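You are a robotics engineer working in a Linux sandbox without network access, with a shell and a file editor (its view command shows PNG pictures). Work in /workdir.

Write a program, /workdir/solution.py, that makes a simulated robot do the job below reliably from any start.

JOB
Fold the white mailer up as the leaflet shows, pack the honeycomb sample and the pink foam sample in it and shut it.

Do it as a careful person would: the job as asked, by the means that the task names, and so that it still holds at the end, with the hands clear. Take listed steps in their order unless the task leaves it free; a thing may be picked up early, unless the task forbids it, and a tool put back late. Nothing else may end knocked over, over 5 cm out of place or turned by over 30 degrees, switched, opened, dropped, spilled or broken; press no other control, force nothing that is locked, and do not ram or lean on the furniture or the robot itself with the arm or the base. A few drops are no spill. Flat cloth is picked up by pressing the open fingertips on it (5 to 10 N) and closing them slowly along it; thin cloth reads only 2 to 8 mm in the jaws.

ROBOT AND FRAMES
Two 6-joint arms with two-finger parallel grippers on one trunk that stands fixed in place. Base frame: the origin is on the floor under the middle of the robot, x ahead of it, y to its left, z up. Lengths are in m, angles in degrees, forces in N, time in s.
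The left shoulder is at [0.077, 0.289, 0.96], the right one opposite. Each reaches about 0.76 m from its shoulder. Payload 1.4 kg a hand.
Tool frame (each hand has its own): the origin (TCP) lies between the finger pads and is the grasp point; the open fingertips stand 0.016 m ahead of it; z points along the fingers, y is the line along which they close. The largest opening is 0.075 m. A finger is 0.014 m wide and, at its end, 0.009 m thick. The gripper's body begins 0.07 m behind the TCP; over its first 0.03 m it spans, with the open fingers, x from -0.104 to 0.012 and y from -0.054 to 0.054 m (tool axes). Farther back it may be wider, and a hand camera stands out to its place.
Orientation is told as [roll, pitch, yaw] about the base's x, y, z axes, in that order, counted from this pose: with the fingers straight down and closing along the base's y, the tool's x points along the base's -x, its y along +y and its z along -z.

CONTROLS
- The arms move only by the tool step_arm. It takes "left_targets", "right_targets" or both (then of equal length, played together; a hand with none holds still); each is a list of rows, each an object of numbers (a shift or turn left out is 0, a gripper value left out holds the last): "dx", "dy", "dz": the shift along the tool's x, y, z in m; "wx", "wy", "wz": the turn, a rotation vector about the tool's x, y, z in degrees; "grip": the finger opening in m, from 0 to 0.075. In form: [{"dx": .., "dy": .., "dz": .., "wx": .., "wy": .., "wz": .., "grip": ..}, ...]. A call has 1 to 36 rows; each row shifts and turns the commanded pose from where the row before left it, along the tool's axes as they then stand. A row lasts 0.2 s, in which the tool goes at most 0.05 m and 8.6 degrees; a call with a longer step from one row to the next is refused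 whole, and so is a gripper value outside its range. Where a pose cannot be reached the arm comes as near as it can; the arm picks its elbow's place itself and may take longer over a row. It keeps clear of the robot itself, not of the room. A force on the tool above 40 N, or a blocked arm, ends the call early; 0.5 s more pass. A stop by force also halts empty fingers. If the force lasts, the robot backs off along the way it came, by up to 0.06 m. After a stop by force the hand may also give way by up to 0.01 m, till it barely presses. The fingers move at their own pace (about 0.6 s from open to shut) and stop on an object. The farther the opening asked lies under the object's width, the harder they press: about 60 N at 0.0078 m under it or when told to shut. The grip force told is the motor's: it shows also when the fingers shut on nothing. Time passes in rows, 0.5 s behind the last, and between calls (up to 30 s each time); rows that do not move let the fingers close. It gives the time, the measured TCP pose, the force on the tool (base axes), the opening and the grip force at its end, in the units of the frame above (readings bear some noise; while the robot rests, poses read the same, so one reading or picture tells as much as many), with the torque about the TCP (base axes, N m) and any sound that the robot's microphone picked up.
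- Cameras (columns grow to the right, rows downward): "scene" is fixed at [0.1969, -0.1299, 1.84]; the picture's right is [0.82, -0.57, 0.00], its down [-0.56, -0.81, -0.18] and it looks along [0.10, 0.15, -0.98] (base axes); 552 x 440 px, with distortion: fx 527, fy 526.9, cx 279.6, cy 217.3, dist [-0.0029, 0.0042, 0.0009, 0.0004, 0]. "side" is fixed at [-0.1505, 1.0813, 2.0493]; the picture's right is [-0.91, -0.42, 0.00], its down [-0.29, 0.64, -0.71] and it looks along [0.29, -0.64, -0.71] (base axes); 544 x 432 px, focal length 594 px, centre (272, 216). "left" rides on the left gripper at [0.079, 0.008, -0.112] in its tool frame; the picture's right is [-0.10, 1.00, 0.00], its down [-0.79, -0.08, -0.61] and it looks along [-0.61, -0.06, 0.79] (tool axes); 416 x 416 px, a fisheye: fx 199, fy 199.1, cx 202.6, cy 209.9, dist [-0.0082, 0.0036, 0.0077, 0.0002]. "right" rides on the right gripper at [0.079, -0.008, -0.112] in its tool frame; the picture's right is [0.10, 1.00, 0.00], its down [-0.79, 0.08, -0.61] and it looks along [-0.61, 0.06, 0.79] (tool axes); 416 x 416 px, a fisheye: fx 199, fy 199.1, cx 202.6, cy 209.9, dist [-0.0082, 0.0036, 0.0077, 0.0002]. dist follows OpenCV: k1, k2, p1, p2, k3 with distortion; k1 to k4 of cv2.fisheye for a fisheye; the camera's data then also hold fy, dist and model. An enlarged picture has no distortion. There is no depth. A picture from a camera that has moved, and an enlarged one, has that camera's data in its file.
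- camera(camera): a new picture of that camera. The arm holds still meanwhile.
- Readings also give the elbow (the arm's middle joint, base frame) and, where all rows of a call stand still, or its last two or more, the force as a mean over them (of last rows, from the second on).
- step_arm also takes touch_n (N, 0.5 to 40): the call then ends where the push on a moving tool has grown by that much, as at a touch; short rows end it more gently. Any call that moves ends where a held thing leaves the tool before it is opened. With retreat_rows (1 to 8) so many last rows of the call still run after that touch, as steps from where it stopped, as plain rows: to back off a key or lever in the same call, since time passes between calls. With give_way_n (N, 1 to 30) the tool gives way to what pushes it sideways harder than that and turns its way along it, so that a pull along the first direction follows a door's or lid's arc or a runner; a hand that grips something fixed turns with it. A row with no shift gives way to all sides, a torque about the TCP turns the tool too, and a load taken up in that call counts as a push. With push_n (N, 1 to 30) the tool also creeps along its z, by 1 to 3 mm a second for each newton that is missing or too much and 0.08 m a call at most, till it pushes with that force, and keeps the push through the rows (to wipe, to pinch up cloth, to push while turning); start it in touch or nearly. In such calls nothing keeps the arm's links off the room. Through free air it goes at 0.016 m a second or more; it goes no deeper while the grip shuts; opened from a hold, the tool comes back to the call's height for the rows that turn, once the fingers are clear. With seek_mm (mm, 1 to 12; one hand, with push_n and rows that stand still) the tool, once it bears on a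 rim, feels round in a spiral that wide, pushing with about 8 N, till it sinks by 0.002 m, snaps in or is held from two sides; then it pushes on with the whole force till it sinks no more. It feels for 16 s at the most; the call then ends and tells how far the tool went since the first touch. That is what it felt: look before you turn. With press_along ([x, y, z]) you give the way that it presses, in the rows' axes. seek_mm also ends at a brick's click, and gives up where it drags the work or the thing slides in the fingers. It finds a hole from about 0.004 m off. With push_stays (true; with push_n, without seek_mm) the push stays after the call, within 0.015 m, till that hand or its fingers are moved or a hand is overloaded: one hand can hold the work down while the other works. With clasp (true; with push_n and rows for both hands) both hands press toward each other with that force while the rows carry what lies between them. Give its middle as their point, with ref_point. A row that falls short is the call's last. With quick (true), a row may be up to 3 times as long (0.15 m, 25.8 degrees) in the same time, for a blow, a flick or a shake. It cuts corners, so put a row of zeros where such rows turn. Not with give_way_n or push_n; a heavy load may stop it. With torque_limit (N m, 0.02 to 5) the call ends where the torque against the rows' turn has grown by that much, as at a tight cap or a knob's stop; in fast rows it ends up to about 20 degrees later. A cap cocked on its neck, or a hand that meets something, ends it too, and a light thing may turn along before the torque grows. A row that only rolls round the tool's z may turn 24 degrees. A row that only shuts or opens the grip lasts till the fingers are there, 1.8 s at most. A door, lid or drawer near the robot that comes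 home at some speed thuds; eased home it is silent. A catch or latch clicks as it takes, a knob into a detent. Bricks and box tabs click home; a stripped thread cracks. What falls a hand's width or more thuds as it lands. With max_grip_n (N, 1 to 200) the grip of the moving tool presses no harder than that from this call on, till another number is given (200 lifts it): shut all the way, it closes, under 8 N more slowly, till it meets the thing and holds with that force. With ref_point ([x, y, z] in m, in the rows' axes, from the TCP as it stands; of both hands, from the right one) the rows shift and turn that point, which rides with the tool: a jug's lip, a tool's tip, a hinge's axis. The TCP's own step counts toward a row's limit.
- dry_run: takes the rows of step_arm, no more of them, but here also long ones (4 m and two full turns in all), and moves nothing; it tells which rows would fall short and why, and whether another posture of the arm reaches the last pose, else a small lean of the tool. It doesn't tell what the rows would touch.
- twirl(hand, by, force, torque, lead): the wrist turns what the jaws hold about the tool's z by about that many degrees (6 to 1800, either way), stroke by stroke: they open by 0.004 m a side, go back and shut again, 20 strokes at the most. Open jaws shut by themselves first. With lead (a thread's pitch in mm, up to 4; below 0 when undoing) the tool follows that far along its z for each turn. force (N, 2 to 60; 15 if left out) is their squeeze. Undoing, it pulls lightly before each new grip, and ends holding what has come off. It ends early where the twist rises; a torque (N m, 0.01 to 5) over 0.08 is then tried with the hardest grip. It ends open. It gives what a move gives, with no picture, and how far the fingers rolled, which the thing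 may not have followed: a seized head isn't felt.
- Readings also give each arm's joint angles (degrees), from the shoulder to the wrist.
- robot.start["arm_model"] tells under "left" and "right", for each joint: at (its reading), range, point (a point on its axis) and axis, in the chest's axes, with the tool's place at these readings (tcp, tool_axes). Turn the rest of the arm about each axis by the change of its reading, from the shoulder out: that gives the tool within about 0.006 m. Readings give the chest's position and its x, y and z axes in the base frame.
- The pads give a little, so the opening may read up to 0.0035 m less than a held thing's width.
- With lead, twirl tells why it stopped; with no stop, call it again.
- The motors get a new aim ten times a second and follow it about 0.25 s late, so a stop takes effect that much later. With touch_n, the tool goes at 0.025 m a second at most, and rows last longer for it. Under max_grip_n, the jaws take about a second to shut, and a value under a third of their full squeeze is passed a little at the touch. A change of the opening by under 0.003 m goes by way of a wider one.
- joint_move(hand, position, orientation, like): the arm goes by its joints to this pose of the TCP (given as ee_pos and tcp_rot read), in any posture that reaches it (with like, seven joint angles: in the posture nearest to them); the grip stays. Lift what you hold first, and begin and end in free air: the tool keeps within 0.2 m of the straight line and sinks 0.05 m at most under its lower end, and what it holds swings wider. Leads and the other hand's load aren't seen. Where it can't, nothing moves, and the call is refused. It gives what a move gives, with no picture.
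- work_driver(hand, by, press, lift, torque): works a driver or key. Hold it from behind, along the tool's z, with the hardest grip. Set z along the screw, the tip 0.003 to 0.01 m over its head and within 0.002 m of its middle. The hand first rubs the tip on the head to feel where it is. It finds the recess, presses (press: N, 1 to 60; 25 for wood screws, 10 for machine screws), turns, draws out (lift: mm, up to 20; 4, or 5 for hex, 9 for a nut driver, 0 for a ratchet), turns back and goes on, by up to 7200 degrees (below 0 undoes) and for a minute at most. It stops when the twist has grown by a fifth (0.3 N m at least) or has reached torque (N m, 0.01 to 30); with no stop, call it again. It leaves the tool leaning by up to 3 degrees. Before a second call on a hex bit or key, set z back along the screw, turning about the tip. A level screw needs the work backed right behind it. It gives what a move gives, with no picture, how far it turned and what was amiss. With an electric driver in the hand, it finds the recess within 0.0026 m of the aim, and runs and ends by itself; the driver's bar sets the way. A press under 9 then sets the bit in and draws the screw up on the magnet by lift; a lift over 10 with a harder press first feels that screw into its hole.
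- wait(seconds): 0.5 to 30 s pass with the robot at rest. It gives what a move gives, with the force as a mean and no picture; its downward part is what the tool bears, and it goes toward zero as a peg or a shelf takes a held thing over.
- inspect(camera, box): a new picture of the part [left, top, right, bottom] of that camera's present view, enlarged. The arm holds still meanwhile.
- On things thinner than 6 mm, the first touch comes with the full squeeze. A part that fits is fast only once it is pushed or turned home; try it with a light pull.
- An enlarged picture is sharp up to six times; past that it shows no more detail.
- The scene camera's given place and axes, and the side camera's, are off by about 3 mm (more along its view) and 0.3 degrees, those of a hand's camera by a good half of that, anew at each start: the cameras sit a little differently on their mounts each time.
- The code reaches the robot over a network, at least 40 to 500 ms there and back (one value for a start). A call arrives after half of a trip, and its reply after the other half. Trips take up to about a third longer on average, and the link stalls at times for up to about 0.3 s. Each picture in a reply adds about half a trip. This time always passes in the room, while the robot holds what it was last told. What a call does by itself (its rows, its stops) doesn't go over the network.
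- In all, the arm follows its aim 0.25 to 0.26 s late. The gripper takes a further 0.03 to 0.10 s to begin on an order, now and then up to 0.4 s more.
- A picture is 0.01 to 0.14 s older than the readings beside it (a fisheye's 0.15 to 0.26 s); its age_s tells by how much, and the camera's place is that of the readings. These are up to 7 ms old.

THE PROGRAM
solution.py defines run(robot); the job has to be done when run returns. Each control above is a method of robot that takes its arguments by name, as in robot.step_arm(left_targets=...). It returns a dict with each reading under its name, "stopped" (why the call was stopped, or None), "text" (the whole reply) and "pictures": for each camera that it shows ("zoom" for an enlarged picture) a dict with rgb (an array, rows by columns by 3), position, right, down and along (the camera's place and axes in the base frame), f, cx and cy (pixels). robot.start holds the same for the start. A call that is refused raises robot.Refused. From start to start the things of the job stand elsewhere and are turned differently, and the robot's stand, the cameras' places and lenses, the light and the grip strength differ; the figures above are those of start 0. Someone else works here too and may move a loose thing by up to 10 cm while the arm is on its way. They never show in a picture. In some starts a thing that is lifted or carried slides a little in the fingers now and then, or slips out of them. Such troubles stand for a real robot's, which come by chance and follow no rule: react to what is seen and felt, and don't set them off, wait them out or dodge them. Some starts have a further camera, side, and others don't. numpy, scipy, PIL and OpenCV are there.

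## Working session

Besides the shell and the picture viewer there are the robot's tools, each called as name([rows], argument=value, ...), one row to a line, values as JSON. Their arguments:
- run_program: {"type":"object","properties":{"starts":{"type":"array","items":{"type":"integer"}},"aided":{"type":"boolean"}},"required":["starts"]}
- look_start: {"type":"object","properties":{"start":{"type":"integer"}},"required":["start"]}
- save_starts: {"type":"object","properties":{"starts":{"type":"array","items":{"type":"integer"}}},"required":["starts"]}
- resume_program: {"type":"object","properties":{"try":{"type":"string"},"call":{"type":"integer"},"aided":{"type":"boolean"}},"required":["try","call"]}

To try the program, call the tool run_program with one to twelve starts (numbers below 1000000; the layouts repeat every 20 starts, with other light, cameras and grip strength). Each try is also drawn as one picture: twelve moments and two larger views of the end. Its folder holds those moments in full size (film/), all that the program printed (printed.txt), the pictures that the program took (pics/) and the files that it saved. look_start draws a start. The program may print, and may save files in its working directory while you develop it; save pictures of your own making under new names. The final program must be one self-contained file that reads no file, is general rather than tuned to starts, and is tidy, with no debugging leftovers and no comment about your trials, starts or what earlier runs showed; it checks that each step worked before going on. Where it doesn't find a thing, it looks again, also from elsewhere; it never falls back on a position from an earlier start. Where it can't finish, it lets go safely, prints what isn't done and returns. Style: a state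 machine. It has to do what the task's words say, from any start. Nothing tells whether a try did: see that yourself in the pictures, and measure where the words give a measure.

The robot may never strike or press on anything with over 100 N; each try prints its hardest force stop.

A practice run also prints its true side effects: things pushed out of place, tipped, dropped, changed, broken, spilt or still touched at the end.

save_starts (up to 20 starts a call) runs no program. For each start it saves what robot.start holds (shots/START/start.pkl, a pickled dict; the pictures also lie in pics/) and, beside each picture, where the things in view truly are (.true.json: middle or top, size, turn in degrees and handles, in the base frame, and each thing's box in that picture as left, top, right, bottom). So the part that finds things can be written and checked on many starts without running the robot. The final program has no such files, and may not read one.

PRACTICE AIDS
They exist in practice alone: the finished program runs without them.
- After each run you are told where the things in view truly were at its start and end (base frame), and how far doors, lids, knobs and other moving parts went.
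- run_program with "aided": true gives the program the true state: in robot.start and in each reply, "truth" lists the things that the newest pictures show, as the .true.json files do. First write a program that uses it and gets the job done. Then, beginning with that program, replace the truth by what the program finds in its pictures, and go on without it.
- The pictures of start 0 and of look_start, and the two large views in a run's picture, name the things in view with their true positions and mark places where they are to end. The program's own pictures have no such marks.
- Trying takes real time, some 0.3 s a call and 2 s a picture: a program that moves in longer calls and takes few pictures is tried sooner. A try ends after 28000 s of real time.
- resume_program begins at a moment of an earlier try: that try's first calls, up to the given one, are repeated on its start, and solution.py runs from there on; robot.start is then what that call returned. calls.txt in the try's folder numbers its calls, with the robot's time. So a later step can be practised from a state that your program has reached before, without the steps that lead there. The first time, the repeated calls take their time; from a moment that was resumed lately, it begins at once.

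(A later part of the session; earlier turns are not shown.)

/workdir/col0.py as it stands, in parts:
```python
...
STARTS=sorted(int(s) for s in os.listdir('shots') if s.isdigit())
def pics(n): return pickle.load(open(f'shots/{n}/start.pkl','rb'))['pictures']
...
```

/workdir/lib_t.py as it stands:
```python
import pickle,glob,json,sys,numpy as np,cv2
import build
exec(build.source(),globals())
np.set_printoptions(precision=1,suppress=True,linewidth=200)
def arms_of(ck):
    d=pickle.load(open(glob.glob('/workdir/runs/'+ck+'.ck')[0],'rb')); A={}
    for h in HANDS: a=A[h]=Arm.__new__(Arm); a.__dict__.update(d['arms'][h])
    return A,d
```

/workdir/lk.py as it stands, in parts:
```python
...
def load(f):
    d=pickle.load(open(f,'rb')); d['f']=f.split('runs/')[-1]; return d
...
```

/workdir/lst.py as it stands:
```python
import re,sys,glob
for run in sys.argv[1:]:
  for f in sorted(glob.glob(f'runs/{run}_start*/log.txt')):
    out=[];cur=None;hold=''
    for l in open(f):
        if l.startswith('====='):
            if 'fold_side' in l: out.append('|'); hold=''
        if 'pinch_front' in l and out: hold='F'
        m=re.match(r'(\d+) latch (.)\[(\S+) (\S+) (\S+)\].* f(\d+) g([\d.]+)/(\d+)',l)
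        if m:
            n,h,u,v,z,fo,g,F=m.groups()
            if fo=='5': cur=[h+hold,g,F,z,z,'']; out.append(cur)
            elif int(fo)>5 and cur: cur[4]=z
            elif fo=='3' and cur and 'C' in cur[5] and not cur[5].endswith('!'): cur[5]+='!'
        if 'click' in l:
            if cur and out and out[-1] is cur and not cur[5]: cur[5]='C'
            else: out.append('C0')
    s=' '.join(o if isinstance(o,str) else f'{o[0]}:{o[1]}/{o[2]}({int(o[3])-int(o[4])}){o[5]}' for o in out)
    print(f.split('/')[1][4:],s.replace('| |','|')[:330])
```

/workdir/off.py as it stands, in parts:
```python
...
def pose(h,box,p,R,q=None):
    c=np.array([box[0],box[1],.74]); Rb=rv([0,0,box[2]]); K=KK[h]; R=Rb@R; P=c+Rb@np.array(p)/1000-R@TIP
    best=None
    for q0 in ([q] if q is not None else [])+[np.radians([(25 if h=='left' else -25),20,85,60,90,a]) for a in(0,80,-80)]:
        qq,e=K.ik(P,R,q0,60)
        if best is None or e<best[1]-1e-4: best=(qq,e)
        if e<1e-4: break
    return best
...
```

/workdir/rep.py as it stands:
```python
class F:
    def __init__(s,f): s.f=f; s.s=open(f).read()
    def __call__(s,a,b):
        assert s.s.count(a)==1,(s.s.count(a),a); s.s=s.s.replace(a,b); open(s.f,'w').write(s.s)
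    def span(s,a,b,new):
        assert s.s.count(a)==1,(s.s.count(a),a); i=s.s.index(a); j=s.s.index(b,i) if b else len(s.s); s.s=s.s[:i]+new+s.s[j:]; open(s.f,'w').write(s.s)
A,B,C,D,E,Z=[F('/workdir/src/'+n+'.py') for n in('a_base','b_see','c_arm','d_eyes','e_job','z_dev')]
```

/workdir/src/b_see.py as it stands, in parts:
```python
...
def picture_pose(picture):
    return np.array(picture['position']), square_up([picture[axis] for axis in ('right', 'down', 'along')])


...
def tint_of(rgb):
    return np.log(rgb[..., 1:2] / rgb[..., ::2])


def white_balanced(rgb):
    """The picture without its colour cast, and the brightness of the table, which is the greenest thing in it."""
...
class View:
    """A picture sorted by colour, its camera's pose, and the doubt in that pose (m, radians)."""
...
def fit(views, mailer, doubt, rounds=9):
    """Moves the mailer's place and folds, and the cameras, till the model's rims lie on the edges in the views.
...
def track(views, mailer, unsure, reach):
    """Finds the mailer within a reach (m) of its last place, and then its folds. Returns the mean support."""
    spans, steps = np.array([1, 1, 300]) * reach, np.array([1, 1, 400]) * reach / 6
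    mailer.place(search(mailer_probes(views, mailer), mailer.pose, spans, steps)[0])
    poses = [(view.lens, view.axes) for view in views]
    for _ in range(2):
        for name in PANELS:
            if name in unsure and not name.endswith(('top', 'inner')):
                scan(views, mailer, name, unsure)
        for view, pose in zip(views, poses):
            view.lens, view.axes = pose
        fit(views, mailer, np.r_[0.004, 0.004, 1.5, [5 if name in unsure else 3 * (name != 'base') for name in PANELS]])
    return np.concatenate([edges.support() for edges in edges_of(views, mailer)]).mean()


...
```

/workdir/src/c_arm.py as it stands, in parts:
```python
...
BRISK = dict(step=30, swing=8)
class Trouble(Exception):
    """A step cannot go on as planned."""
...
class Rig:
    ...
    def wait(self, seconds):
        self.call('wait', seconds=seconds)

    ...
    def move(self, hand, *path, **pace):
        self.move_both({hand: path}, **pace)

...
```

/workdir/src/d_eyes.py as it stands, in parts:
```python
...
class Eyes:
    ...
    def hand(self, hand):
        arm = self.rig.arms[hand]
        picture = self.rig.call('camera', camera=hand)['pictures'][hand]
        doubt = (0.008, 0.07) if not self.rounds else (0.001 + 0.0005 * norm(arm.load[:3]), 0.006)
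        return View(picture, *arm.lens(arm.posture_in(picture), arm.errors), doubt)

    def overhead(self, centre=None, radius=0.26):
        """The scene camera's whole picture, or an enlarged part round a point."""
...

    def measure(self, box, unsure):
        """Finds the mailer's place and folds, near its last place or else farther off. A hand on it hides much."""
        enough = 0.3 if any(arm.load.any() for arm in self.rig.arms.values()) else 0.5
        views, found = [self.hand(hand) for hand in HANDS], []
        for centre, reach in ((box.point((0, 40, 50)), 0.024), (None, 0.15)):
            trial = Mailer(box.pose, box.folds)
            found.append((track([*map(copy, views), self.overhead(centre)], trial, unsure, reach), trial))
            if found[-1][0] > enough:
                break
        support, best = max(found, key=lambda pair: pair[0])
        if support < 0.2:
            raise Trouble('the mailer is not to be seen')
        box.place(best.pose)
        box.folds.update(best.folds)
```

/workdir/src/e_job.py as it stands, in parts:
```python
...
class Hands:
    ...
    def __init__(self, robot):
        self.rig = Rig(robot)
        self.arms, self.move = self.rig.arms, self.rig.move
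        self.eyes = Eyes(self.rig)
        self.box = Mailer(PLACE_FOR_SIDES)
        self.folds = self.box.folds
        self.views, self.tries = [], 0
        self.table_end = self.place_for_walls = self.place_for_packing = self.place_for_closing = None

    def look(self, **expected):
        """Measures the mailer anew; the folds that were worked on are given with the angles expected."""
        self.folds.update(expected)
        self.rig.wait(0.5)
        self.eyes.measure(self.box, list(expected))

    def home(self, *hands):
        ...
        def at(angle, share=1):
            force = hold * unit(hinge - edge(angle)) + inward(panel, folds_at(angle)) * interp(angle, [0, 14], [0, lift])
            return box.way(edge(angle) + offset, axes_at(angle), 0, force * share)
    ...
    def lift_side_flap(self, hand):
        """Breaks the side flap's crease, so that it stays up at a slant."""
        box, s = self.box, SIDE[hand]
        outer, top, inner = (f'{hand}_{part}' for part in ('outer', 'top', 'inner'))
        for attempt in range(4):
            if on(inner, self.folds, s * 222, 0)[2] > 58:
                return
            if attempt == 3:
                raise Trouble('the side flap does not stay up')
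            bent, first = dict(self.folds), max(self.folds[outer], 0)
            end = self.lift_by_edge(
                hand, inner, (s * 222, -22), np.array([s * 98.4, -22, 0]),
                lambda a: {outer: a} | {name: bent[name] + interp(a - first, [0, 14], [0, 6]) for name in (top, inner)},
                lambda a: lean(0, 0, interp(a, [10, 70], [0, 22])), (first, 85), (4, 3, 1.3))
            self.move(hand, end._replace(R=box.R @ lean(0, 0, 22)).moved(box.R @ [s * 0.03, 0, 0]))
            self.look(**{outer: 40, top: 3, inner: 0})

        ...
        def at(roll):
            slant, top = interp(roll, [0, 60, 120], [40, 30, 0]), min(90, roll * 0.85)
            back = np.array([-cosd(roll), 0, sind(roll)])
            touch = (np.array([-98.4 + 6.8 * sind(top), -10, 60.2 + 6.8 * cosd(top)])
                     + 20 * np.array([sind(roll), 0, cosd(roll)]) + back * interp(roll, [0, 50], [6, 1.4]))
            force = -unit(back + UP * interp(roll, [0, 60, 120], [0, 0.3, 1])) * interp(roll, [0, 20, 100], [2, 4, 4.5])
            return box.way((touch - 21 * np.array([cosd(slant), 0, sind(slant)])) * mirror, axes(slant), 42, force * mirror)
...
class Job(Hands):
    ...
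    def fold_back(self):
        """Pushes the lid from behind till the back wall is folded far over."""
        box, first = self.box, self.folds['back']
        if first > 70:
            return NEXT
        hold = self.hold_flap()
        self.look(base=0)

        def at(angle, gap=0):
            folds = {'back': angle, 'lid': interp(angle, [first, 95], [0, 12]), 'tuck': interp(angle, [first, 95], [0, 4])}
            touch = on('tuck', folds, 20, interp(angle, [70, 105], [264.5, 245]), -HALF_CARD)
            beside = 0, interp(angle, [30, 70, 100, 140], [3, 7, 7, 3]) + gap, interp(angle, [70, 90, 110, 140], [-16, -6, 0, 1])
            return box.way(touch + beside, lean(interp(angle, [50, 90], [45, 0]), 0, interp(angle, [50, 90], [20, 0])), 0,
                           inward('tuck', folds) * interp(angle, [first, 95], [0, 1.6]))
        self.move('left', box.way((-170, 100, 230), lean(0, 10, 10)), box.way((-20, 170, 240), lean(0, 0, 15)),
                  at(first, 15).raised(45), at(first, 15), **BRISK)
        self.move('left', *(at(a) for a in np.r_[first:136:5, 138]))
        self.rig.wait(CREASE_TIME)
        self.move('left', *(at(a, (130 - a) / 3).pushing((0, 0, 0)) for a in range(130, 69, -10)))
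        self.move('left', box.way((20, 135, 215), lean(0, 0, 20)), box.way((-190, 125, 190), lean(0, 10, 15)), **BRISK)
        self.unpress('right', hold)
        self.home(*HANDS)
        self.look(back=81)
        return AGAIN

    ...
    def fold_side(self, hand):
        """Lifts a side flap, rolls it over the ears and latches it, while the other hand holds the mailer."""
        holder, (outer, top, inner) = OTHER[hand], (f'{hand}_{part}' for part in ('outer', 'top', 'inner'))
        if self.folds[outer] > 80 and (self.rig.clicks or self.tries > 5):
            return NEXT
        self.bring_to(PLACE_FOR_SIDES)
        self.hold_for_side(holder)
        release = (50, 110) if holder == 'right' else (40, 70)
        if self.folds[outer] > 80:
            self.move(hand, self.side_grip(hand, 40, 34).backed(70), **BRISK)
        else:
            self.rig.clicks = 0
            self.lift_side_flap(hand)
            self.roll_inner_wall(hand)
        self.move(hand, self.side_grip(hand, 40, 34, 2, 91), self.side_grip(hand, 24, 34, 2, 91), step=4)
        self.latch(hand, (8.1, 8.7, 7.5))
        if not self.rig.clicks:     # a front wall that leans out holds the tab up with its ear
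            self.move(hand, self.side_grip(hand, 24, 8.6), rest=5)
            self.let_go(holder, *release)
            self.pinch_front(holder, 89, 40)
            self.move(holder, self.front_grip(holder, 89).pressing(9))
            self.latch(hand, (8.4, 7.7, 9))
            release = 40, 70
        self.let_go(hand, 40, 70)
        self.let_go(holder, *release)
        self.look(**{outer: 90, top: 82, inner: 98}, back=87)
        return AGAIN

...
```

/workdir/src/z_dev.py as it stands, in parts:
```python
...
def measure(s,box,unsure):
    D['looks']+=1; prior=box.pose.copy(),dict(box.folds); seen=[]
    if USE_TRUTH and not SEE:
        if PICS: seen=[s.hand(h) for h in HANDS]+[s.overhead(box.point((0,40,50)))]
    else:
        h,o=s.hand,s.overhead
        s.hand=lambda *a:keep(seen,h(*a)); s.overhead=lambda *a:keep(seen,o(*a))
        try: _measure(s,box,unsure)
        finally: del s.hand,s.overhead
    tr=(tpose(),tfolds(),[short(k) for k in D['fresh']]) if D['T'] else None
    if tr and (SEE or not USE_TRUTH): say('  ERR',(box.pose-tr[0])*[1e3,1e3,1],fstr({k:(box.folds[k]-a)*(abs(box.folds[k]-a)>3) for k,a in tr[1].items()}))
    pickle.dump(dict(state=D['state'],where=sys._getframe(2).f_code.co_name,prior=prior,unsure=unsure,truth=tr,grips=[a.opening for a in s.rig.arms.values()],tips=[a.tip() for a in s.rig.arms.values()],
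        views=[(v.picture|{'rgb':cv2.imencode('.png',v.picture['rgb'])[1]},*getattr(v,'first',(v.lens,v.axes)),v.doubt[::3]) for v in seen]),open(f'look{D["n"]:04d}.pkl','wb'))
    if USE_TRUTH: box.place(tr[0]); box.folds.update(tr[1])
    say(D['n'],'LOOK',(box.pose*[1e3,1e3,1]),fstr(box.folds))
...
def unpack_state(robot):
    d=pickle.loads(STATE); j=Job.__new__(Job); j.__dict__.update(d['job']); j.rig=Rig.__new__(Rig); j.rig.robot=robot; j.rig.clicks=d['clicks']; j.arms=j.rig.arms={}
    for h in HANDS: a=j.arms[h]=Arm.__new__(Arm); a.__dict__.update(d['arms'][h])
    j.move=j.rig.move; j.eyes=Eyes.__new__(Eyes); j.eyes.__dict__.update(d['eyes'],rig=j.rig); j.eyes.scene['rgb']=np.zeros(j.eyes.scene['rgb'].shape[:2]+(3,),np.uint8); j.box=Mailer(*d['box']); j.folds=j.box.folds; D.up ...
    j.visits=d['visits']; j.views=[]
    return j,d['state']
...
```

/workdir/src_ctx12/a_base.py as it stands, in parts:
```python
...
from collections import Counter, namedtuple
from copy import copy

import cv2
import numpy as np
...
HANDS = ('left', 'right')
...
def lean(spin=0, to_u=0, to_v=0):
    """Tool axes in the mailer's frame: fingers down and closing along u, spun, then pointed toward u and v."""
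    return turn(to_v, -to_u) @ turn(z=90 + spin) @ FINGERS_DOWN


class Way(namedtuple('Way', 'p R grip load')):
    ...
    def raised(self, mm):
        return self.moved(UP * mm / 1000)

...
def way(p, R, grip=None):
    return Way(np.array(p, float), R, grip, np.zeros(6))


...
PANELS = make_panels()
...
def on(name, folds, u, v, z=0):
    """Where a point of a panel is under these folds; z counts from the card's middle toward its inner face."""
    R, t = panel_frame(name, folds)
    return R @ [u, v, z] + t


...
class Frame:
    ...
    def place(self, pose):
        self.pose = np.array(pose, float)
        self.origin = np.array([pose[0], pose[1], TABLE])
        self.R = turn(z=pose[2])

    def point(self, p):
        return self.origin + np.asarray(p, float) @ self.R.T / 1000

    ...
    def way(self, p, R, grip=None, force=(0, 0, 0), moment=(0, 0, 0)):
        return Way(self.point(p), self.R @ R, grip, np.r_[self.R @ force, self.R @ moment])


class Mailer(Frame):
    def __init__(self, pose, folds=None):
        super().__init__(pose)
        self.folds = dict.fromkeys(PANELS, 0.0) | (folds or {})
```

View /workdir/v/a.png

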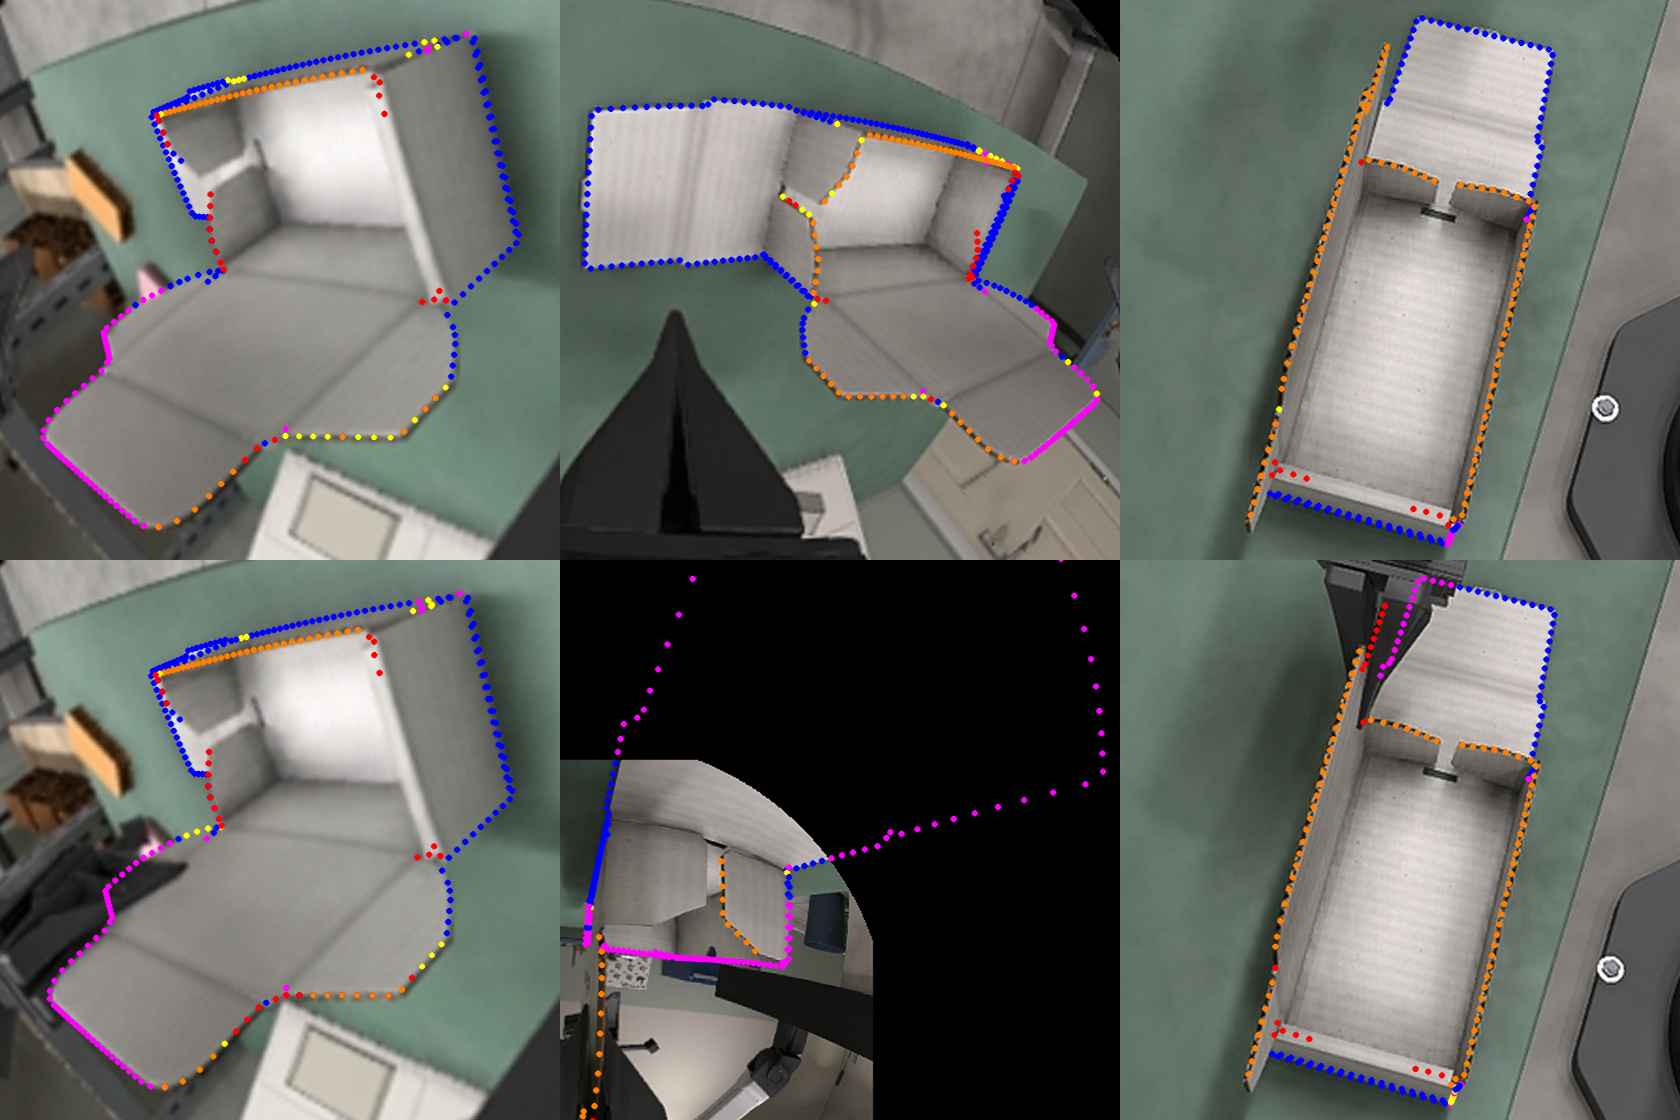

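```bash
cd /workdir && for s in 34 35; do W=200 ./lg 068_start$s shut_lid | grep -vE "search|follow" | sed -E 's/ (LW|RW)=[0-9-]+//g' | tail -42; echo; done; cat /tmp/bash_jobs.1000/ce3b484f65f4/stdout
```

```text
628 LOOK [386.1 123.9 -83.7] fr=91 ba=84 li=-4 tu=61
629 shut_lid l[-172 0 213] e[-2 0 -2] r0 f0 g0.0/39 fr=90 ba=82 tu=59 | [-0.5 -3.5] -0.4
630 shut_lid l[53 68 186] e[1 -2 -3] r1 f1 g37.7/0 fr=90 ba=82 tu=63 | [-0.7 -3.5] -0.3
657 shut_lid l[53 -28 78] e[2 6 3] r2 f3 g38.8/4 fr=90 ba=91 li=67 tu=108 | [0. -1.3] 0.1
658 shut_lid l[54 -42 75] e[2 13 4] r3 f3 g75.0/1 fr=88 ba=91 li=66 tu=103 | [0.8 -2.5] 0.2
659 shut_lid l[52 -53 60] e[0 2 -2] r0 f4 g74.8/0 fr=88 ba=91 li=82 tu=96 | [0.5 -9.4] -1.9
660 shut_lid l[53 -53 49] e[1 2 -3] r0 f5 g74.8/1 fr=88 ba=91 li=90 tu=90 | [0.5 -9.3] -1.9
661 shut_lid l[52 -53 46] e[0 1 -2] r0 f8 g74.8/1 fr=88 ba=91 li=91 tu=88 | [0.5 -9.3] -1.9
662 shut_lid l[53 -54 45] e[1 1 -2] r1 f12 g74.9/1 fr=88 ba=91 li=91 tu=88 | [0.5 -9.3] -1.9
663 shut_lid l[52 -46 51] e[0 -11 -2] r2 f12 g32.7/6 fr=89 ba=91 li=91 tu=88 | [-0.4 -6.3] -1.1
664 waited fr=89 ba=91 li=91 tu=88 | [-0.5 -6.3] -0.9
665 shut_lid l[50 -47 48] e[-2 -4 -2] r2 f12 g50.0/0 fr=89 ba=91 li=92 tu=88 | [-1.7 -0.8] -1.1
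666 shut_lid l[52 -42 111] e[0 1 -2] r0 f0 g49.7/0 fr=89 ba=91 li=92 tu=88 | [-1.8 -0.9] -1.0
667 shut_lid r[159 82 69] e[0 0 -1] r0 f0 g0.0/38 fr=89 ba=91 li=92 tu=88 | [-1.8 -0.9] -1.0
668 home l[-233 -9 129] e[-3 2 -1] r0 f0 g0.0/42 r[230 -15 129] e[0 -4 -1] r0 f0 g0.0/38 fr=89 ba=91 li=92 tu=88 | [-1.8 -1. ] -1.0
   track 0.024 0.74
  ERR [-0.2  0.3  0.1] li=-7
672 LOOK [388.  126.3 -84.6] fr=89 ba=90 li=85 tu=90
===== 672 shut_lid t=1408
675 shut_lid r[59 77 11] e[-1 2 -2] r1 f0 g0.0/38 fr=89 ba=91 li=92 tu=88 | [0.3 0.4] -0.2
678 shut_lid r[63 61 8] e[3 0 -2] r0 f0 g0.0/38 fr=89 ba=91 li=92 tu=88 | [0.3 0.4] -0.2
680 shut_lid r[62 61 2] e[2 -1 -3] r1 f10 g0.0/38 fr=89 ba=91 li=92 tu=88 | [0.3 0.4] -0.2
   track 0.024 0.53
  ERR [0.1 0.7 0.3] li=-9 tu=4
684 LOOK [388.5 126.7 -84.5] fr=89 ba=91 li=83 tu=91
685 shut_lid l[-171 -1 216] e[-1 -1 1] r0 f0 g0.0/43 fr=89 ba=91 li=92 tu=88 | [0.7 -0.2] -0.3
686 shut_lid l[53 -54 68] e[2 -2 -3] r1 f0 g74.6/0 fr=89 ba=91 li=92 tu=88 | [0.7 -0.2] -0.3
687 shut_lid l[49 -60 65] e[-3 -5 -6] r2 f3 g74.6/0 fr=89 ba=91 li=92 tu=88 | [0.7 -0.2] -0.3
688 shut_lid l[45 -64 52] e[-7 -9 -10] r3 f4 g74.6/0 fr=89 ba=91 li=92 tu=88 | [0.9 0. ] -0.2
689 shut_lid l[45 -62 47] e[-7 -7 -4] r2 f5 g74.5/0 fr=89 ba=91 li=92 tu=88 | [0.9 0. ] -0.2
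690 shut_lid l[45 -62 45] e[-7 -7 -2] r2 f8 g74.6/0 fr=89 ba=91 li=92 tu=88 | [0.9 0. ] -0.2
691 shut_lid l[44 -63 44] e[-8 -8 -2] r2 f12 g74.6/0 fr=89 ba=91 li=92 tu=88 | [0.9 0. ] -0.2
692 shut_lid l[45 -44 50] e[-7 -10 -3] r2 f12 g32.2/1 fr=89 ba=91 li=91 tu=88 | [1.3 -0.8] -0.3
693 waited fr=89 ba=91 li=91 tu=88 | [1.2 -0.7] -0.2
694 shut_lid l[45 -48 48] e[-7 -5 -3] r2 f12 g50.2/1 fr=89 ba=89 li=93 tu=86 | [0.9 2.6] -0.5
695 shut_lid l[50 -40 112] e[-2 3 0] r1 f0 g50.2/0 fr=89 ba=89 li=93 tu=86 | [0.9 2.7] -0.5
696 shut_lid r[161 85 69] e[1 1 -1] r0 f0 g0.0/38 fr=89 ba=89 li=93 tu=86 | [0.9 2.7] -0.5
697 home l[-232 -8 131] e[-2 2 1] r0 f0 g0.1/40 r[231 -10 130] e[1 0 0] r0 f0 g0.0/38 fr=89 ba=89 li=93 tu=86 | [0.9 2.7] -0.5
   track 0.024 0.71
  ERR [1.1 0.2 0.1] li=-7
701 LOOK [392.5 126.3 -84.9] fr=89 ba=89 li=86 tu=88
===== 701 shut_lid t=1477

595 LOOK [381.1 114.  -85.8] fr=89 ba=84 li=-3 tu=52
596 shut_lid l[-171 -1 212] e[-1 -1 -3] r1 f0 g0.1/36 fr=91 ba=82 tu=52 | [-0.8 -2.1] -0.1
597 shut_lid l[53 69 184] e[1 -1 -5] r1 f1 g38.0/0 fr=91 ba=82 tu=67 | [-1.3 -2.2] -0.0
626 shut_lid l[55 -28 78] e[3 7 2] r1 f3 g38.4/4 fr=91 ba=91 li=69 tu=105 | [-0.3 0.3] 0.3
627 shut_lid l[53 -45 73] e[1 9 2] r2 f3 g74.9/0 fr=91 ba=91 li=71 tu=104 | [1.2 -4. ] -0.9
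628 shut_lid l[52 -49 62] e[0 6 0] r1 f4 g74.9/0 fr=90 ba=91 li=80 tu=99 | [0.9 -5.4] -1.1
629 shut_lid l[50 -55 49] e[-2 0 -2] r1 f5 g74.9/0 fr=89 ba=91 li=90 tu=90 | [-0.5 -10.2] -2.4
630 shut_lid l[50 -56 46] e[-2 -1 -2] r1 f8 g74.9/0 fr=89 ba=91 li=91 tu=88 | [-0.5 -10.2] -2.4
631 shut_lid l[50 -56 45] e[-2 -1 -1] r1 f12 g74.9/0 fr=89 ba=91 li=91 tu=88 | [-0.5 -10.2] -2.4
632 shut_lid l[51 -46 51] e[-1 -11 -2] r2 f12 g33.2/8 fr=89 ba=91 li=91 tu=88 | [-0.1 -7.1] -0.8
633 waited fr=89 ba=91 li=92 tu=88 | [-0.4 -6.8] -0.6
634 shut_lid l[49 -47 49] e[-3 -4 -2] r1 f12 g50.3/1 fr=89 ba=91 li=92 tu=88 | [-1.6 -0.9] -0.4
635 shut_lid l[51 -41 113] e[-1 2 0] r1 f0 g50.1/0 fr=89 ba=91 li=92 tu=88 | [-1.6 -0.9] -0.4
636 shut_lid r[160 85 70] e[0 0 0] r0 f0 g0.0/35 fr=89 ba=91 li=92 tu=88 | [-1.6 -0.9] -0.4
637 home l[-231 -10 131] e[-1 1 1] r0 f0 g0.1/40 r[231 -11 128] e[1 0 -2] r0 f0 g0.0/35 fr=89 ba=91 li=92 tu=88 | [-1.5 -1. ] -0.4
   track 0.024 0.88
  ERR [ 0.1 -0.3 -0.1] li=-7
641 LOOK [381.6 115.3 -86.2] fr=88 ba=91 li=85 tu=89
===== 641 shut_lid t=1492
644 shut_lid r[59 74 11] e[-1 -2 -2] r0 f0 g0.0/34 fr=89 ba=91 li=92 tu=88 | [-0.3 -0.2] 0.1
647 shut_lid r[61 61 8] e[1 -1 -2] r0 f0 g0.0/35 fr=89 ba=91 li=92 tu=88 | [-0.4 -0.1] 0.0
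650 shut_lid r[62 61 1] e[2 -1 -4] r1 f10 g0.0/34 fr=89 ba=91 li=92 tu=88 | [-0.4 -0.1] 0.0
   track 0.024 0.68
  ERR [ 0.1 -0.  -0. ] li=-6
654 LOOK [381.6 115.6 -86.2] fr=88 ba=90 li=85 tu=89
655 shut_lid l[-169 -4 215] e[1 -3 0] r1 f0 g0.1/39 fr=89 ba=91 li=92 tu=88 | [0. -0.6] 0.1
656 shut_lid l[52 -55 67] e[1 -3 -3] r1 f0 g74.8/0 fr=89 ba=91 li=92 tu=88 | [-0. -0.6] 0.0
657 shut_lid l[48 -61 65] e[-4 -7 -6] r2 f3 g74.8/0 fr=89 ba=91 li=92 tu=88 | [-0. -0.6] 0.0
658 shut_lid l[42 -66 53] e[-10 -10 -9] r4 f4 g74.7/0 fr=89 ba=91 li=92 tu=88 | [-0. -0.6] 0.0
659 shut_lid l[44 -63 48] e[-8 -8 -4] r3 f5 g74.7/0 fr=89 ba=91 li=92 tu=88 | [-0. -0.6] 0.0
660 shut_lid l[44 -63 46] e[-8 -8 -2] r2 f8 g74.8/0 fr=89 ba=91 li=92 tu=88 | [-0. -0.6] 0.0
661 shut_lid l[44 -64 45] e[-8 -9 -2] r3 f12 g74.8/0 fr=89 ba=91 li=92 tu=88 | [-0. -0.6] 0.0
662 shut_lid l[45 -46 51] e[-7 -12 -2] r3 f12 g32.4/1 fr=89 ba=91 li=91 tu=88 | [0.2 -2.1] -0.3
663 waited fr=89 ba=91 li=91 tu=88 | [0.1 -1.8] -0.3
664 shut_lid l[44 -51 48] e[-8 -8 -2] r3 f12 g49.5/1 fr=89 ba=90 li=92 tu=87 | [0. 0.2] -0.2
665 shut_lid l[52 -42 113] e[0 1 0] r1 f0 g49.7/0 fr=89 ba=90 li=92 tu=87 | [0. 0.1] -0.2
666 shut_lid r[161 84 66] e[1 0 -4] r1 f0 g0.0/35 fr=89 ba=90 li=92 tu=87 | [0. 0.2] -0.2
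667 home l[-231 -10 131] e[-1 0 1] r0 f0 g0.4/40 r[231 -10 129] e[1 0 -1] r0 f0 g0.0/34 fr=89 ba=90 li=92 tu=87 | [0. 0.1] -0.1
   track 0.024 0.87
  ERR [ 0.4  0.  -0. ] li=-7
671 LOOK [382.5 115.7 -86.4] fr=88 ba=90 li=86 tu=89
===== 671 shut_lid t=1566
```

```bash
cd /workdir; ps aux | grep ev0 | head; grep -E "search.*(hone|pink)" runs/068_start35/log.txt | tail -12; python lst.py 068 | cut -c1-200
```

```text
agent     6940  0.0  0.0   4320  2668 ?        S    21:43   0:00 grep ev0
   search [0.392, 0.104, -82.846] 0.47 pink [-1.3 -1.   0. ] 0.769 0
   search [0.388, 0.103, -83.157] 0.64 hone [-1.6 -0.5 -1.7] 0.752 0
   search [0.372, 0.114, -85.0] 0.49 hone [-0.3  0.8 -1.8] 0.753 1
   search [0.375, 0.117, -85.251] 0.68 hone [-2.1 -0.4 -1.6] 0.752 0
   search [0.382, 0.115, -85.963] 0.57 hone [-1.9 -0.1 -0.9] 0.752 0
   search [0.381, 0.12, -84.898] 0.65 pink [ 2.6 -0.1  1.1] 0.769 0
   search [0.382, 0.119, -84.494] 0.47 hone [ 0.1  1.2 -1.3] 0.752 0
   search [0.383, 0.114, -85.467] 0.69 hone [ 0.2  0.7 -1.4] 0.752 0
   search [0.38, 0.114, -86.463] 0.51 hone [ 1.5  1.4 -1.4] 0.752 0
   search [0.383, 0.117, -86.308] 0.78 hone [ 0.5 -1.3 -0.5] 0.752 0
   search [0.38, 0.112, -86.221] 0.54 hone [ 2.7  3.4 -0.6] 0.752 0
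   search [0.384, 0.117, -86.599] 0.73 hone [-0.3 -1.9 -1.2] 0.752 0
start11 | l:8.7/19(1)C! | r:8.7/28(2) r:9.6/8(3)C! |
start20 | l:8.8/30(2) l:9.4/6(2)C! | r:8.5/30(2) r:9.4/9(2)C! |
start24 | l:8.9/17(2)C! | | l:9.6/8(6) l:9.2/7(9) l:9.3/15(3) lF:8.9/27(2) lF:8.8/32(1) lF:9.5/7(8) | l:9.3/8(4) l:9.6/4(11) l:9.1/32(1) lF:9.4/8(7) lF:9.3/12(3) lF:9.5/5(10) | r:8.8/25(2) r:9.3/6(7)C
start26 | l:8.6/28(3)C! | r:8.5/29(1) r:8.9/11(26)C! |
start28 | l:8.9/19(2)C! | r:8.6/19(2) r:9.2/8(1)C! |
start29 | C0 l:9.4/9(0) | r:8.7/24(2) r:9.4/9(2)C! |
start30 | l:9.1/10(2)C! | r:8.9/47(2)C r:9.2/8(0) |
start33 
start34 | l:8.5/30(3) l:9.5/5(8)C! | r:9.4/10(2)C! |
start35 | l:8.6/27(3)C! | r:8.9/22(4) r:9.2/8(3)C! |
start36 | l:9.2/11(5)C! | r:9.0/17(4)C! |
start38 | l:9.3/10(6)C! | r:8.5/48(2)C r:9.4/8(0) |
```

```bash
cd /workdir && cat > /tmp/p.py <<'EOF'
from rep import *
# standing side wall
A("""        self.folds = dict.fromkeys(PANELS, 0.0) | (folds or {})
""","""        self.folds = dict.fromkeys(PANELS, 0.0) | (folds or {})

    def stands(self, hand):
        \"\"\"Whether a side wall is upright, which it stays only if it is rolled in.\"\"\"
        return self.folds[f'{hand}_outer'] > 85

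    def is_fixed(self, name):
        \"\"\"The folds of a standing side wall, and of the ears in it, cannot give.\"\"\"
        return name.endswith(('outer', 'top', 'inner', 'ear')) and self.stands(name.split('_')[0])
""")
B("""        fit(views, mailer, np.r_[0.004, 0.004, 1.5, [5 if name in unsure else 3 * (name != 'base') for name in PANELS]])
""","""        doubts = [0 if mailer.is_fixed(name) else 5 if name in unsure else 3 * (name != 'base') for name in PANELS]
        fit(views, mailer, np.r_[0.004, 0.004, 1.5, doubts])
""")
D.span("    def measure(self, box, unsure):",None,'''    def measure(self, box, expected):
        """Finds the mailer near its last place or else farther off, with its folds as expected or else as they were.
        A hand on it hides much."""
        enough, least = (0.3, 0.2) if any(arm.load.any() for arm in self.rig.arms.values()) else (0.5, 0.3)
        views, found = [self.hand(hand) for hand in HANDS], []
        guesses = [box.folds | expected, box.folds][:1 + bool(expected)]
        for (centre, reach), folds in product(((box.point((0, 40, 50)), 0.024), (None, 0.15)), guesses):
            trial = Mailer(box.pose, folds)
            found.append((track([*map(copy, views), self.overhead(centre)], trial, list(expected), reach), trial))
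            if found[-1][0] > enough:
                break
        support, best = max(found, key=lambda pair: pair[0])
        if support < least:
            raise Trouble('the mailer is not to be seen')
        box.place(best.pose)
        box.folds.update(best.folds)
''')
A("from copy import copy\n","from copy import copy\nfrom itertools import product\n")
E("""        self.folds.update(expected)
        self.rig.wait(0.5)
        self.eyes.measure(self.box, list(expected))
""","""        self.expected = expected | self.expected
        self.rig.wait(0.5)
        self.eyes.measure(self.box, self.expected)
        self.expected = {}
""")
E("        self.views, self.tries = [], 0\n","        self.views, self.tries, self.expected = [], 0, {}\n")
E("            if on(inner, self.folds, s * 222, 0)[2] > 58:\n","            if self.folds[outer] > 45 or on(inner, self.folds, s * 222, 0)[2] > 58:\n")
E("        if self.folds[outer] > 80 and (self.rig.clicks or self.tries > 5):","        if self.box.stands(hand) and (self.rig.clicks or self.tries > 5):")
E("        if self.folds[outer] > 80:\n","        if self.box.stands(hand):\n")
E("""        self.look(**{outer: 90, top: 82, inner: 98}, back=87)
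""","""        self.folds.update({f'{hand}_front_ear': 88, f'{hand}_back_ear': 88})
        self.look(**{outer: 90, top: 82, inner: 98}, back=87)
""")
E("""        self.move('left', box.way((-170, 100, 230), lean(0, 10, 10)), box.way((-20, 170, 240), lean(0, 0, 15)),
                  at(first, 15).raised(45), at(first, 15), **BRISK)
""","""        behind = at(first, 27)._replace(R=box.R @ lean(45, 0, 26))
        self.move('left', box.way((-170, 100, 230), lean(0, 10, 10)), box.way((-20, 170, 240), lean(0, 0, 15)),
                  behind.raised(50), **BRISK)
        self.move('left', behind, step=12)
""")
Z("D['looks']+=1; prior=box.pose.copy(),dict(box.folds); seen=[]","D['looks']+=1; prior=box.pose.copy(),box.folds|unsure; former=dict(box.folds); seen=[]")
Z("prior=prior,unsure=unsure,","prior=prior,former=former,unsure=list(unsure),")
Z("    j.visits=d['visits']; j.views=[]","    j.visits=d['visits']; j.views=[]; j.expected={}")
EOF
PYTHONPATH=.:$PYTHONPATH python /tmp/p.py; cat /tmp/bash_jobs.1000/ce3b484f65f4/stdout; cat dry2.py | head -60; cat build.py
```

```text
"""offline kinematic run of the job: dry2.py START [first-state]"""
import build,pickle,json,glob,sys,geo,os
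exec(build.source())
np.set_printoptions(precision=1,suppress=True,linewidth=200)
i=int(sys.argv[1]); T={}
for f in glob.glob(f'shots/{i}/pics/*.true.json'):
    for x in json.load(open(f))['things']: T[x['name']]=x
tr=lambda n:np.r_[T[n]['centre'][:2],T[n]['yaw']]
SM={'honeycomb':tr('honeycomb sample'),'foam':tr('pink foam sample')}
class R_:
    start=pickle.load(open(f'shots/{i}/start.pkl','rb')); Refused=KeyError
class K:
    def __init__(s,a): s.a=a
    def fk(s,q,full):
        p,R,pts,axs=s.a.chain(q); return p,R,np.vstack([np.cross(axs,p-pts).T,axs.T]),pts
G={'PANELS':{k:(0,0,0,p.outline) for k,p in PANELS.items()},'frame':panel_frame}
Rig.call=lambda s,*a,**k:None
_solve=Arm.solve; MISS=[0]
def solve(s,*a):
    q,m=_solve(s,*a)
    if sys._getframe(1).f_code.co_name=='move_both': MISS[0]=max(MISS[0],m)
    return q,m
Arm.solve=solve
_aim=Arm.aim
def aim(s,q,l): p=_aim(s,q,l); return p+(q,s.sent)
Arm.aim=aim
def send(s,plan,rest):
    worst={}; bt=(999,); qs={h:[] for h in plan[0]}
    for n,row in enumerate(plan):
        for h,(p,g) in row.items():
            a=s.arms[h]; a.q=p[2]; qs[h].append(np.degrees(a.q))
            if g is not None: a.opening=max(g,2.8)
        if n%2 and n<len(plan)-1: continue
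        parts={h:geo.armpts(K(a),a.q,a.opening/1000) for h,a in s.arms.items()}
        for h,(p,g) in row.items():
            a=s.arms[h]; C={('CMD'+k,'slab'):np.maximum(P[:,0]-.169,P[:,2]-.845).min()*1000 for k,P in geo.armpts(K(a),p[3],a.opening/1000).items()}
            C.update(geo.clear(G,parts[h],job.box.origin,job.box.R,job.folds))
            for (k,pn),d in C.items():
                if k in('f','shank') and pn!='slab' and (a.load.any() or not os.environ.get('F')): continue
                if d<(0 if k in('f','shank') else 7): key=f'{h[0]}.{k}/{pn}'; worst[key]=min(worst.get(key,(99,)),(round(d),n))
        if os.environ.get('RACK') and 'right' in row:
            for k,P in parts['right'].items():
                d=np.hypot(np.maximum(.35-P[:,0],0),np.maximum(P[:,1]+.28,0)); i_=d.argmin()
                if d[i_]<float(os.environ['RACK'])/1e3: key=f'RACK.{k}'; worst[key]=min(worst.get(key,(99,)),(round(d[i_]*1e3),str((P[i_]*1e3).round().astype(int))))
        bt=min(bt,geo.between(parts['left'],parts['right'])+(n,))
    lim=any(np.abs(np.array(q)[:,3]).max()>82 or np.abs(np.array(q)[:,5]).max()>110 or np.abs(np.array(q)[:,4]-90).max()>82 or np.array(q)[:,2].min()<45 or np.array(q)[:,2].max()>170 for q in qs.values())
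    f=sys._getframe(1)
    while f.f_code.co_name in('move','move_both'): f=f.f_back
    if worst or lim or bt[0]<35 or MISS[0]>1e-3: print(' ',f.f_code.co_name,f.f_lineno,f'/{len(plan)}',{h[0]:' '.join(f'{a:.0f}..{b:.0f}' for a,b in zip(np.min(q,0)[2:],np.max(q,0)[2:])) for h,q in qs.items()} if lim else '',' '.join(f'{k}={d}@{n}' for k,(d,n) in worst.items()),bt if bt[0]<35 else '',f'MISS {MISS[0]*1e3:.0f}' if MISS[0]>1e-3 else '')
    MISS[0]=0
Rig.resend=lambda s:None; Rig.send=send; Rig.settle=lambda *a:None
def grip(s,h,mm,n=200): s.arms[h].opening=mm or 54
Rig.grip=grip
Eyes.misplacement=lambda *a:np.zeros(3); Eyes.hand=Eyes.overhead=lambda *a:None; Eyes.sight=lambda *a:1; Eyes.calibrate=lambda *a:True; Eyes.align_scene=Eyes.measure=lambda *a:None
mailer_probes=lambda *a:'box'; sample_probes=lambda v,n,f:(n,f)
def search(p,c,*a):
    if p=='box': return tr('white mailer'),1
    return SM[p[0]],1*(not p[1] or norm(SM[p[0]][:2]-c[:2])<.02)
def table_seen(s,P):
    ok=(P[...,1]>tr('white mailer')[1]-.55)&(P[...,0]>.2)
"""build.py [dev [RUN ckpt]] -> solution.py"""
import sys,glob,pickle
def source(dev=False,state=None,opts=''):
    s='\n'.join(open(f).read() for f in sorted(glob.glob('/workdir/src/[a-y]_*.py')))
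    if dev: s+=f'\nSTATE={state!r}\n'+open('/workdir/src/z_dev.py').read()+'\n'+opts+'\n'
    return s
if __name__=='__main__':
    a=sys.argv[1:]; opts='\n'.join(x for x in a if '=' in x); a=[x for x in a if '=' not in x]; st=None
    if len(a)>2:
        run=sorted(glob.glob(f'runs/{a[1]}*'))[-1]; st=open(f'{run}/{a[2]}.ck','rb').read(); print('resume',run,'call',a[2].split('_')[0])
    open('solution.py','w').write(source(bool(a),st,opts))
```

```bash
cd /workdir && sed -i 's/Eyes.align_scene=Eyes.measure=lambda \*a:None/Eyes.align_scene=lambda *a:None; Eyes.measure=lambda s,b,e:b.folds.update(e)/' dry2.py && cat > col2.py <<'EOF'
from col0 import *
R=[]
for n in STARTS:
    P=pics(n)
    for c in ('scene','left','right'):
        p=P[c]; v=View(p,*picture_pose(p),(0,0)); g=p['rgb'].astype(np.float32)
        tb=cv2.erode((v.maps['table']>.9).astype(np.uint8),np.ones((7,7)))>0
        hp=g-cv2.GaussianBlur(g,(0,0),2); noise=1.48*np.median(np.abs(hp[tb]),0)
        t=tint_of(cv2.GaussianBlur(g,(0,0),.6)+1); tn=(t-cv2.GaussianBlur(t,(0,0),3))[tb].std(0).mean()
        L=g.mean(2); gr=lambda s:np.hypot(*np.gradient(cv2.GaussianBlur(L,(0,0),s)))
        near=(cv2.dilate(v.maps['table'],np.ones((7,7)))>.9)&(cv2.dilate(v.maps['card'],np.ones((7,7)))>.9)
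        sharp=np.percentile(gr(.4)[near],90)/np.percentile(gr(2)[near],90) if near.sum()>50 else np.nan
        R.append((n,c,noise[1],tn,sharp,white_balanced(p['rgb'])[1],(g.max(2)>253)[v.maps['card']>.5].mean()))
A=np.array([r[2:] for r in R]); np.set_printoptions(precision=3)
print(np.nanpercentile(A,[0,2,10,50,90,98,100],axis=0))
for k,name,sg in ((2,'noise',-1),(3,'tintnoise',-1),(4,'sharp',1),(5,'dark',1),(5,'bright',-1),(6,'sat',-1)):
    print(name,[(r[0],r[1][0],round(float(r[k]),3)) for r in sorted([r for r in R if r[k]==r[k]],key=lambda r:sg*r[k])[:7]])
EOF
OMP_NUM_THREADS=1 python col2.py;  cat /tmp/bash_jobs.1000/ce3b484f65f4/stdout
```

```text
[[  0.789   0.006   1.74   73.032   0.   ]
 [  0.864   0.006   1.83   94.441   0.   ]
 [  0.895   0.006   1.965 100.734   0.   ]
 [  0.989   0.007   2.309 118.703   0.   ]
 [  1.155   0.008   2.661 140.667   0.078]
 [  1.225   0.009   2.791 159.25    0.249]
 [  1.382   0.01    2.865 181.325   0.383]]
noise [(1018, 'l', 1.382), (1002, 'r', 1.265), (1038, 'r', 1.26), (2, 'r', 1.246), (4, 'r', 1.235), (1044, 'r', 1.223), (14, 'r', 1.222)]
tintnoise [(1001, 'r', 0.01), (1029, 'r', 0.01), (1049, 'r', 0.01), (9, 'r', 0.01), (1009, 'r', 0.009), (1025, 'r', 0.009), (1004, 'r', 0.009)]
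sharp [(1052, 'l', 1.74), (1020, 'l', 1.761), (1036, 'r', 1.79), (1054, 'l', 1.808), (1032, 'r', 1.828), (1032, 'l', 1.831), (1007, 'l', 1.837)]
dark [(1024, 's', 73.032), (1003, 's', 90.316), (1037, 's', 92.193), (1020, 's', 93.349), (7, 'r', 93.451), (1008, 's', 94.721), (19, 'r', 95.346)]
bright [(1018, 'l', 181.325), (1056, 'r', 165.742), (1042, 'l', 165.602), (14, 'l', 164.947), (1051, 'l', 160.229), (16, 'l', 158.974), (1038, 'l', 157.424)]
sat [(5, 'l', 0.383), (17, 'l', 0.336), (1051, 'l', 0.264), (1018, 'l', 0.261), (1010, 'l', 0.253), (16, 'l', 0.248), (1056, 'l', 0.223)]
```

```bash
cd /workdir && cat > col3.py <<'EOF'
from col0 import *
cols=[]
for a in sys.argv[1:]:
    n,c=a.split(':'); p=pics(int(n))[c]; v=View(p,*picture_pose(p),(0,0)); m=v.maps
    im=m['card'][...,None]*[255,255,255]+m['table'][...,None]*[0,150,0]+m['honeycomb'][...,None]*[255,150,0]+m['foam'][...,None]*[255,0,255]
    cols.append(np.vstack([cv2.resize(x,(330,330)) for x in (p['rgb'],np.clip(im,0,255).astype(np.uint8))]))
cv2.imwrite('v/a.png',np.hstack(cols)[...,::-1])
EOF
OMP_NUM_THREADS=1 python col3.py 1018:left 1056:right 1024:scene 33:right 1002:scene;  cat /tmp/bash_jobs.1000/ce3b484f65f4/stdout
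```

```text
(no output)
```

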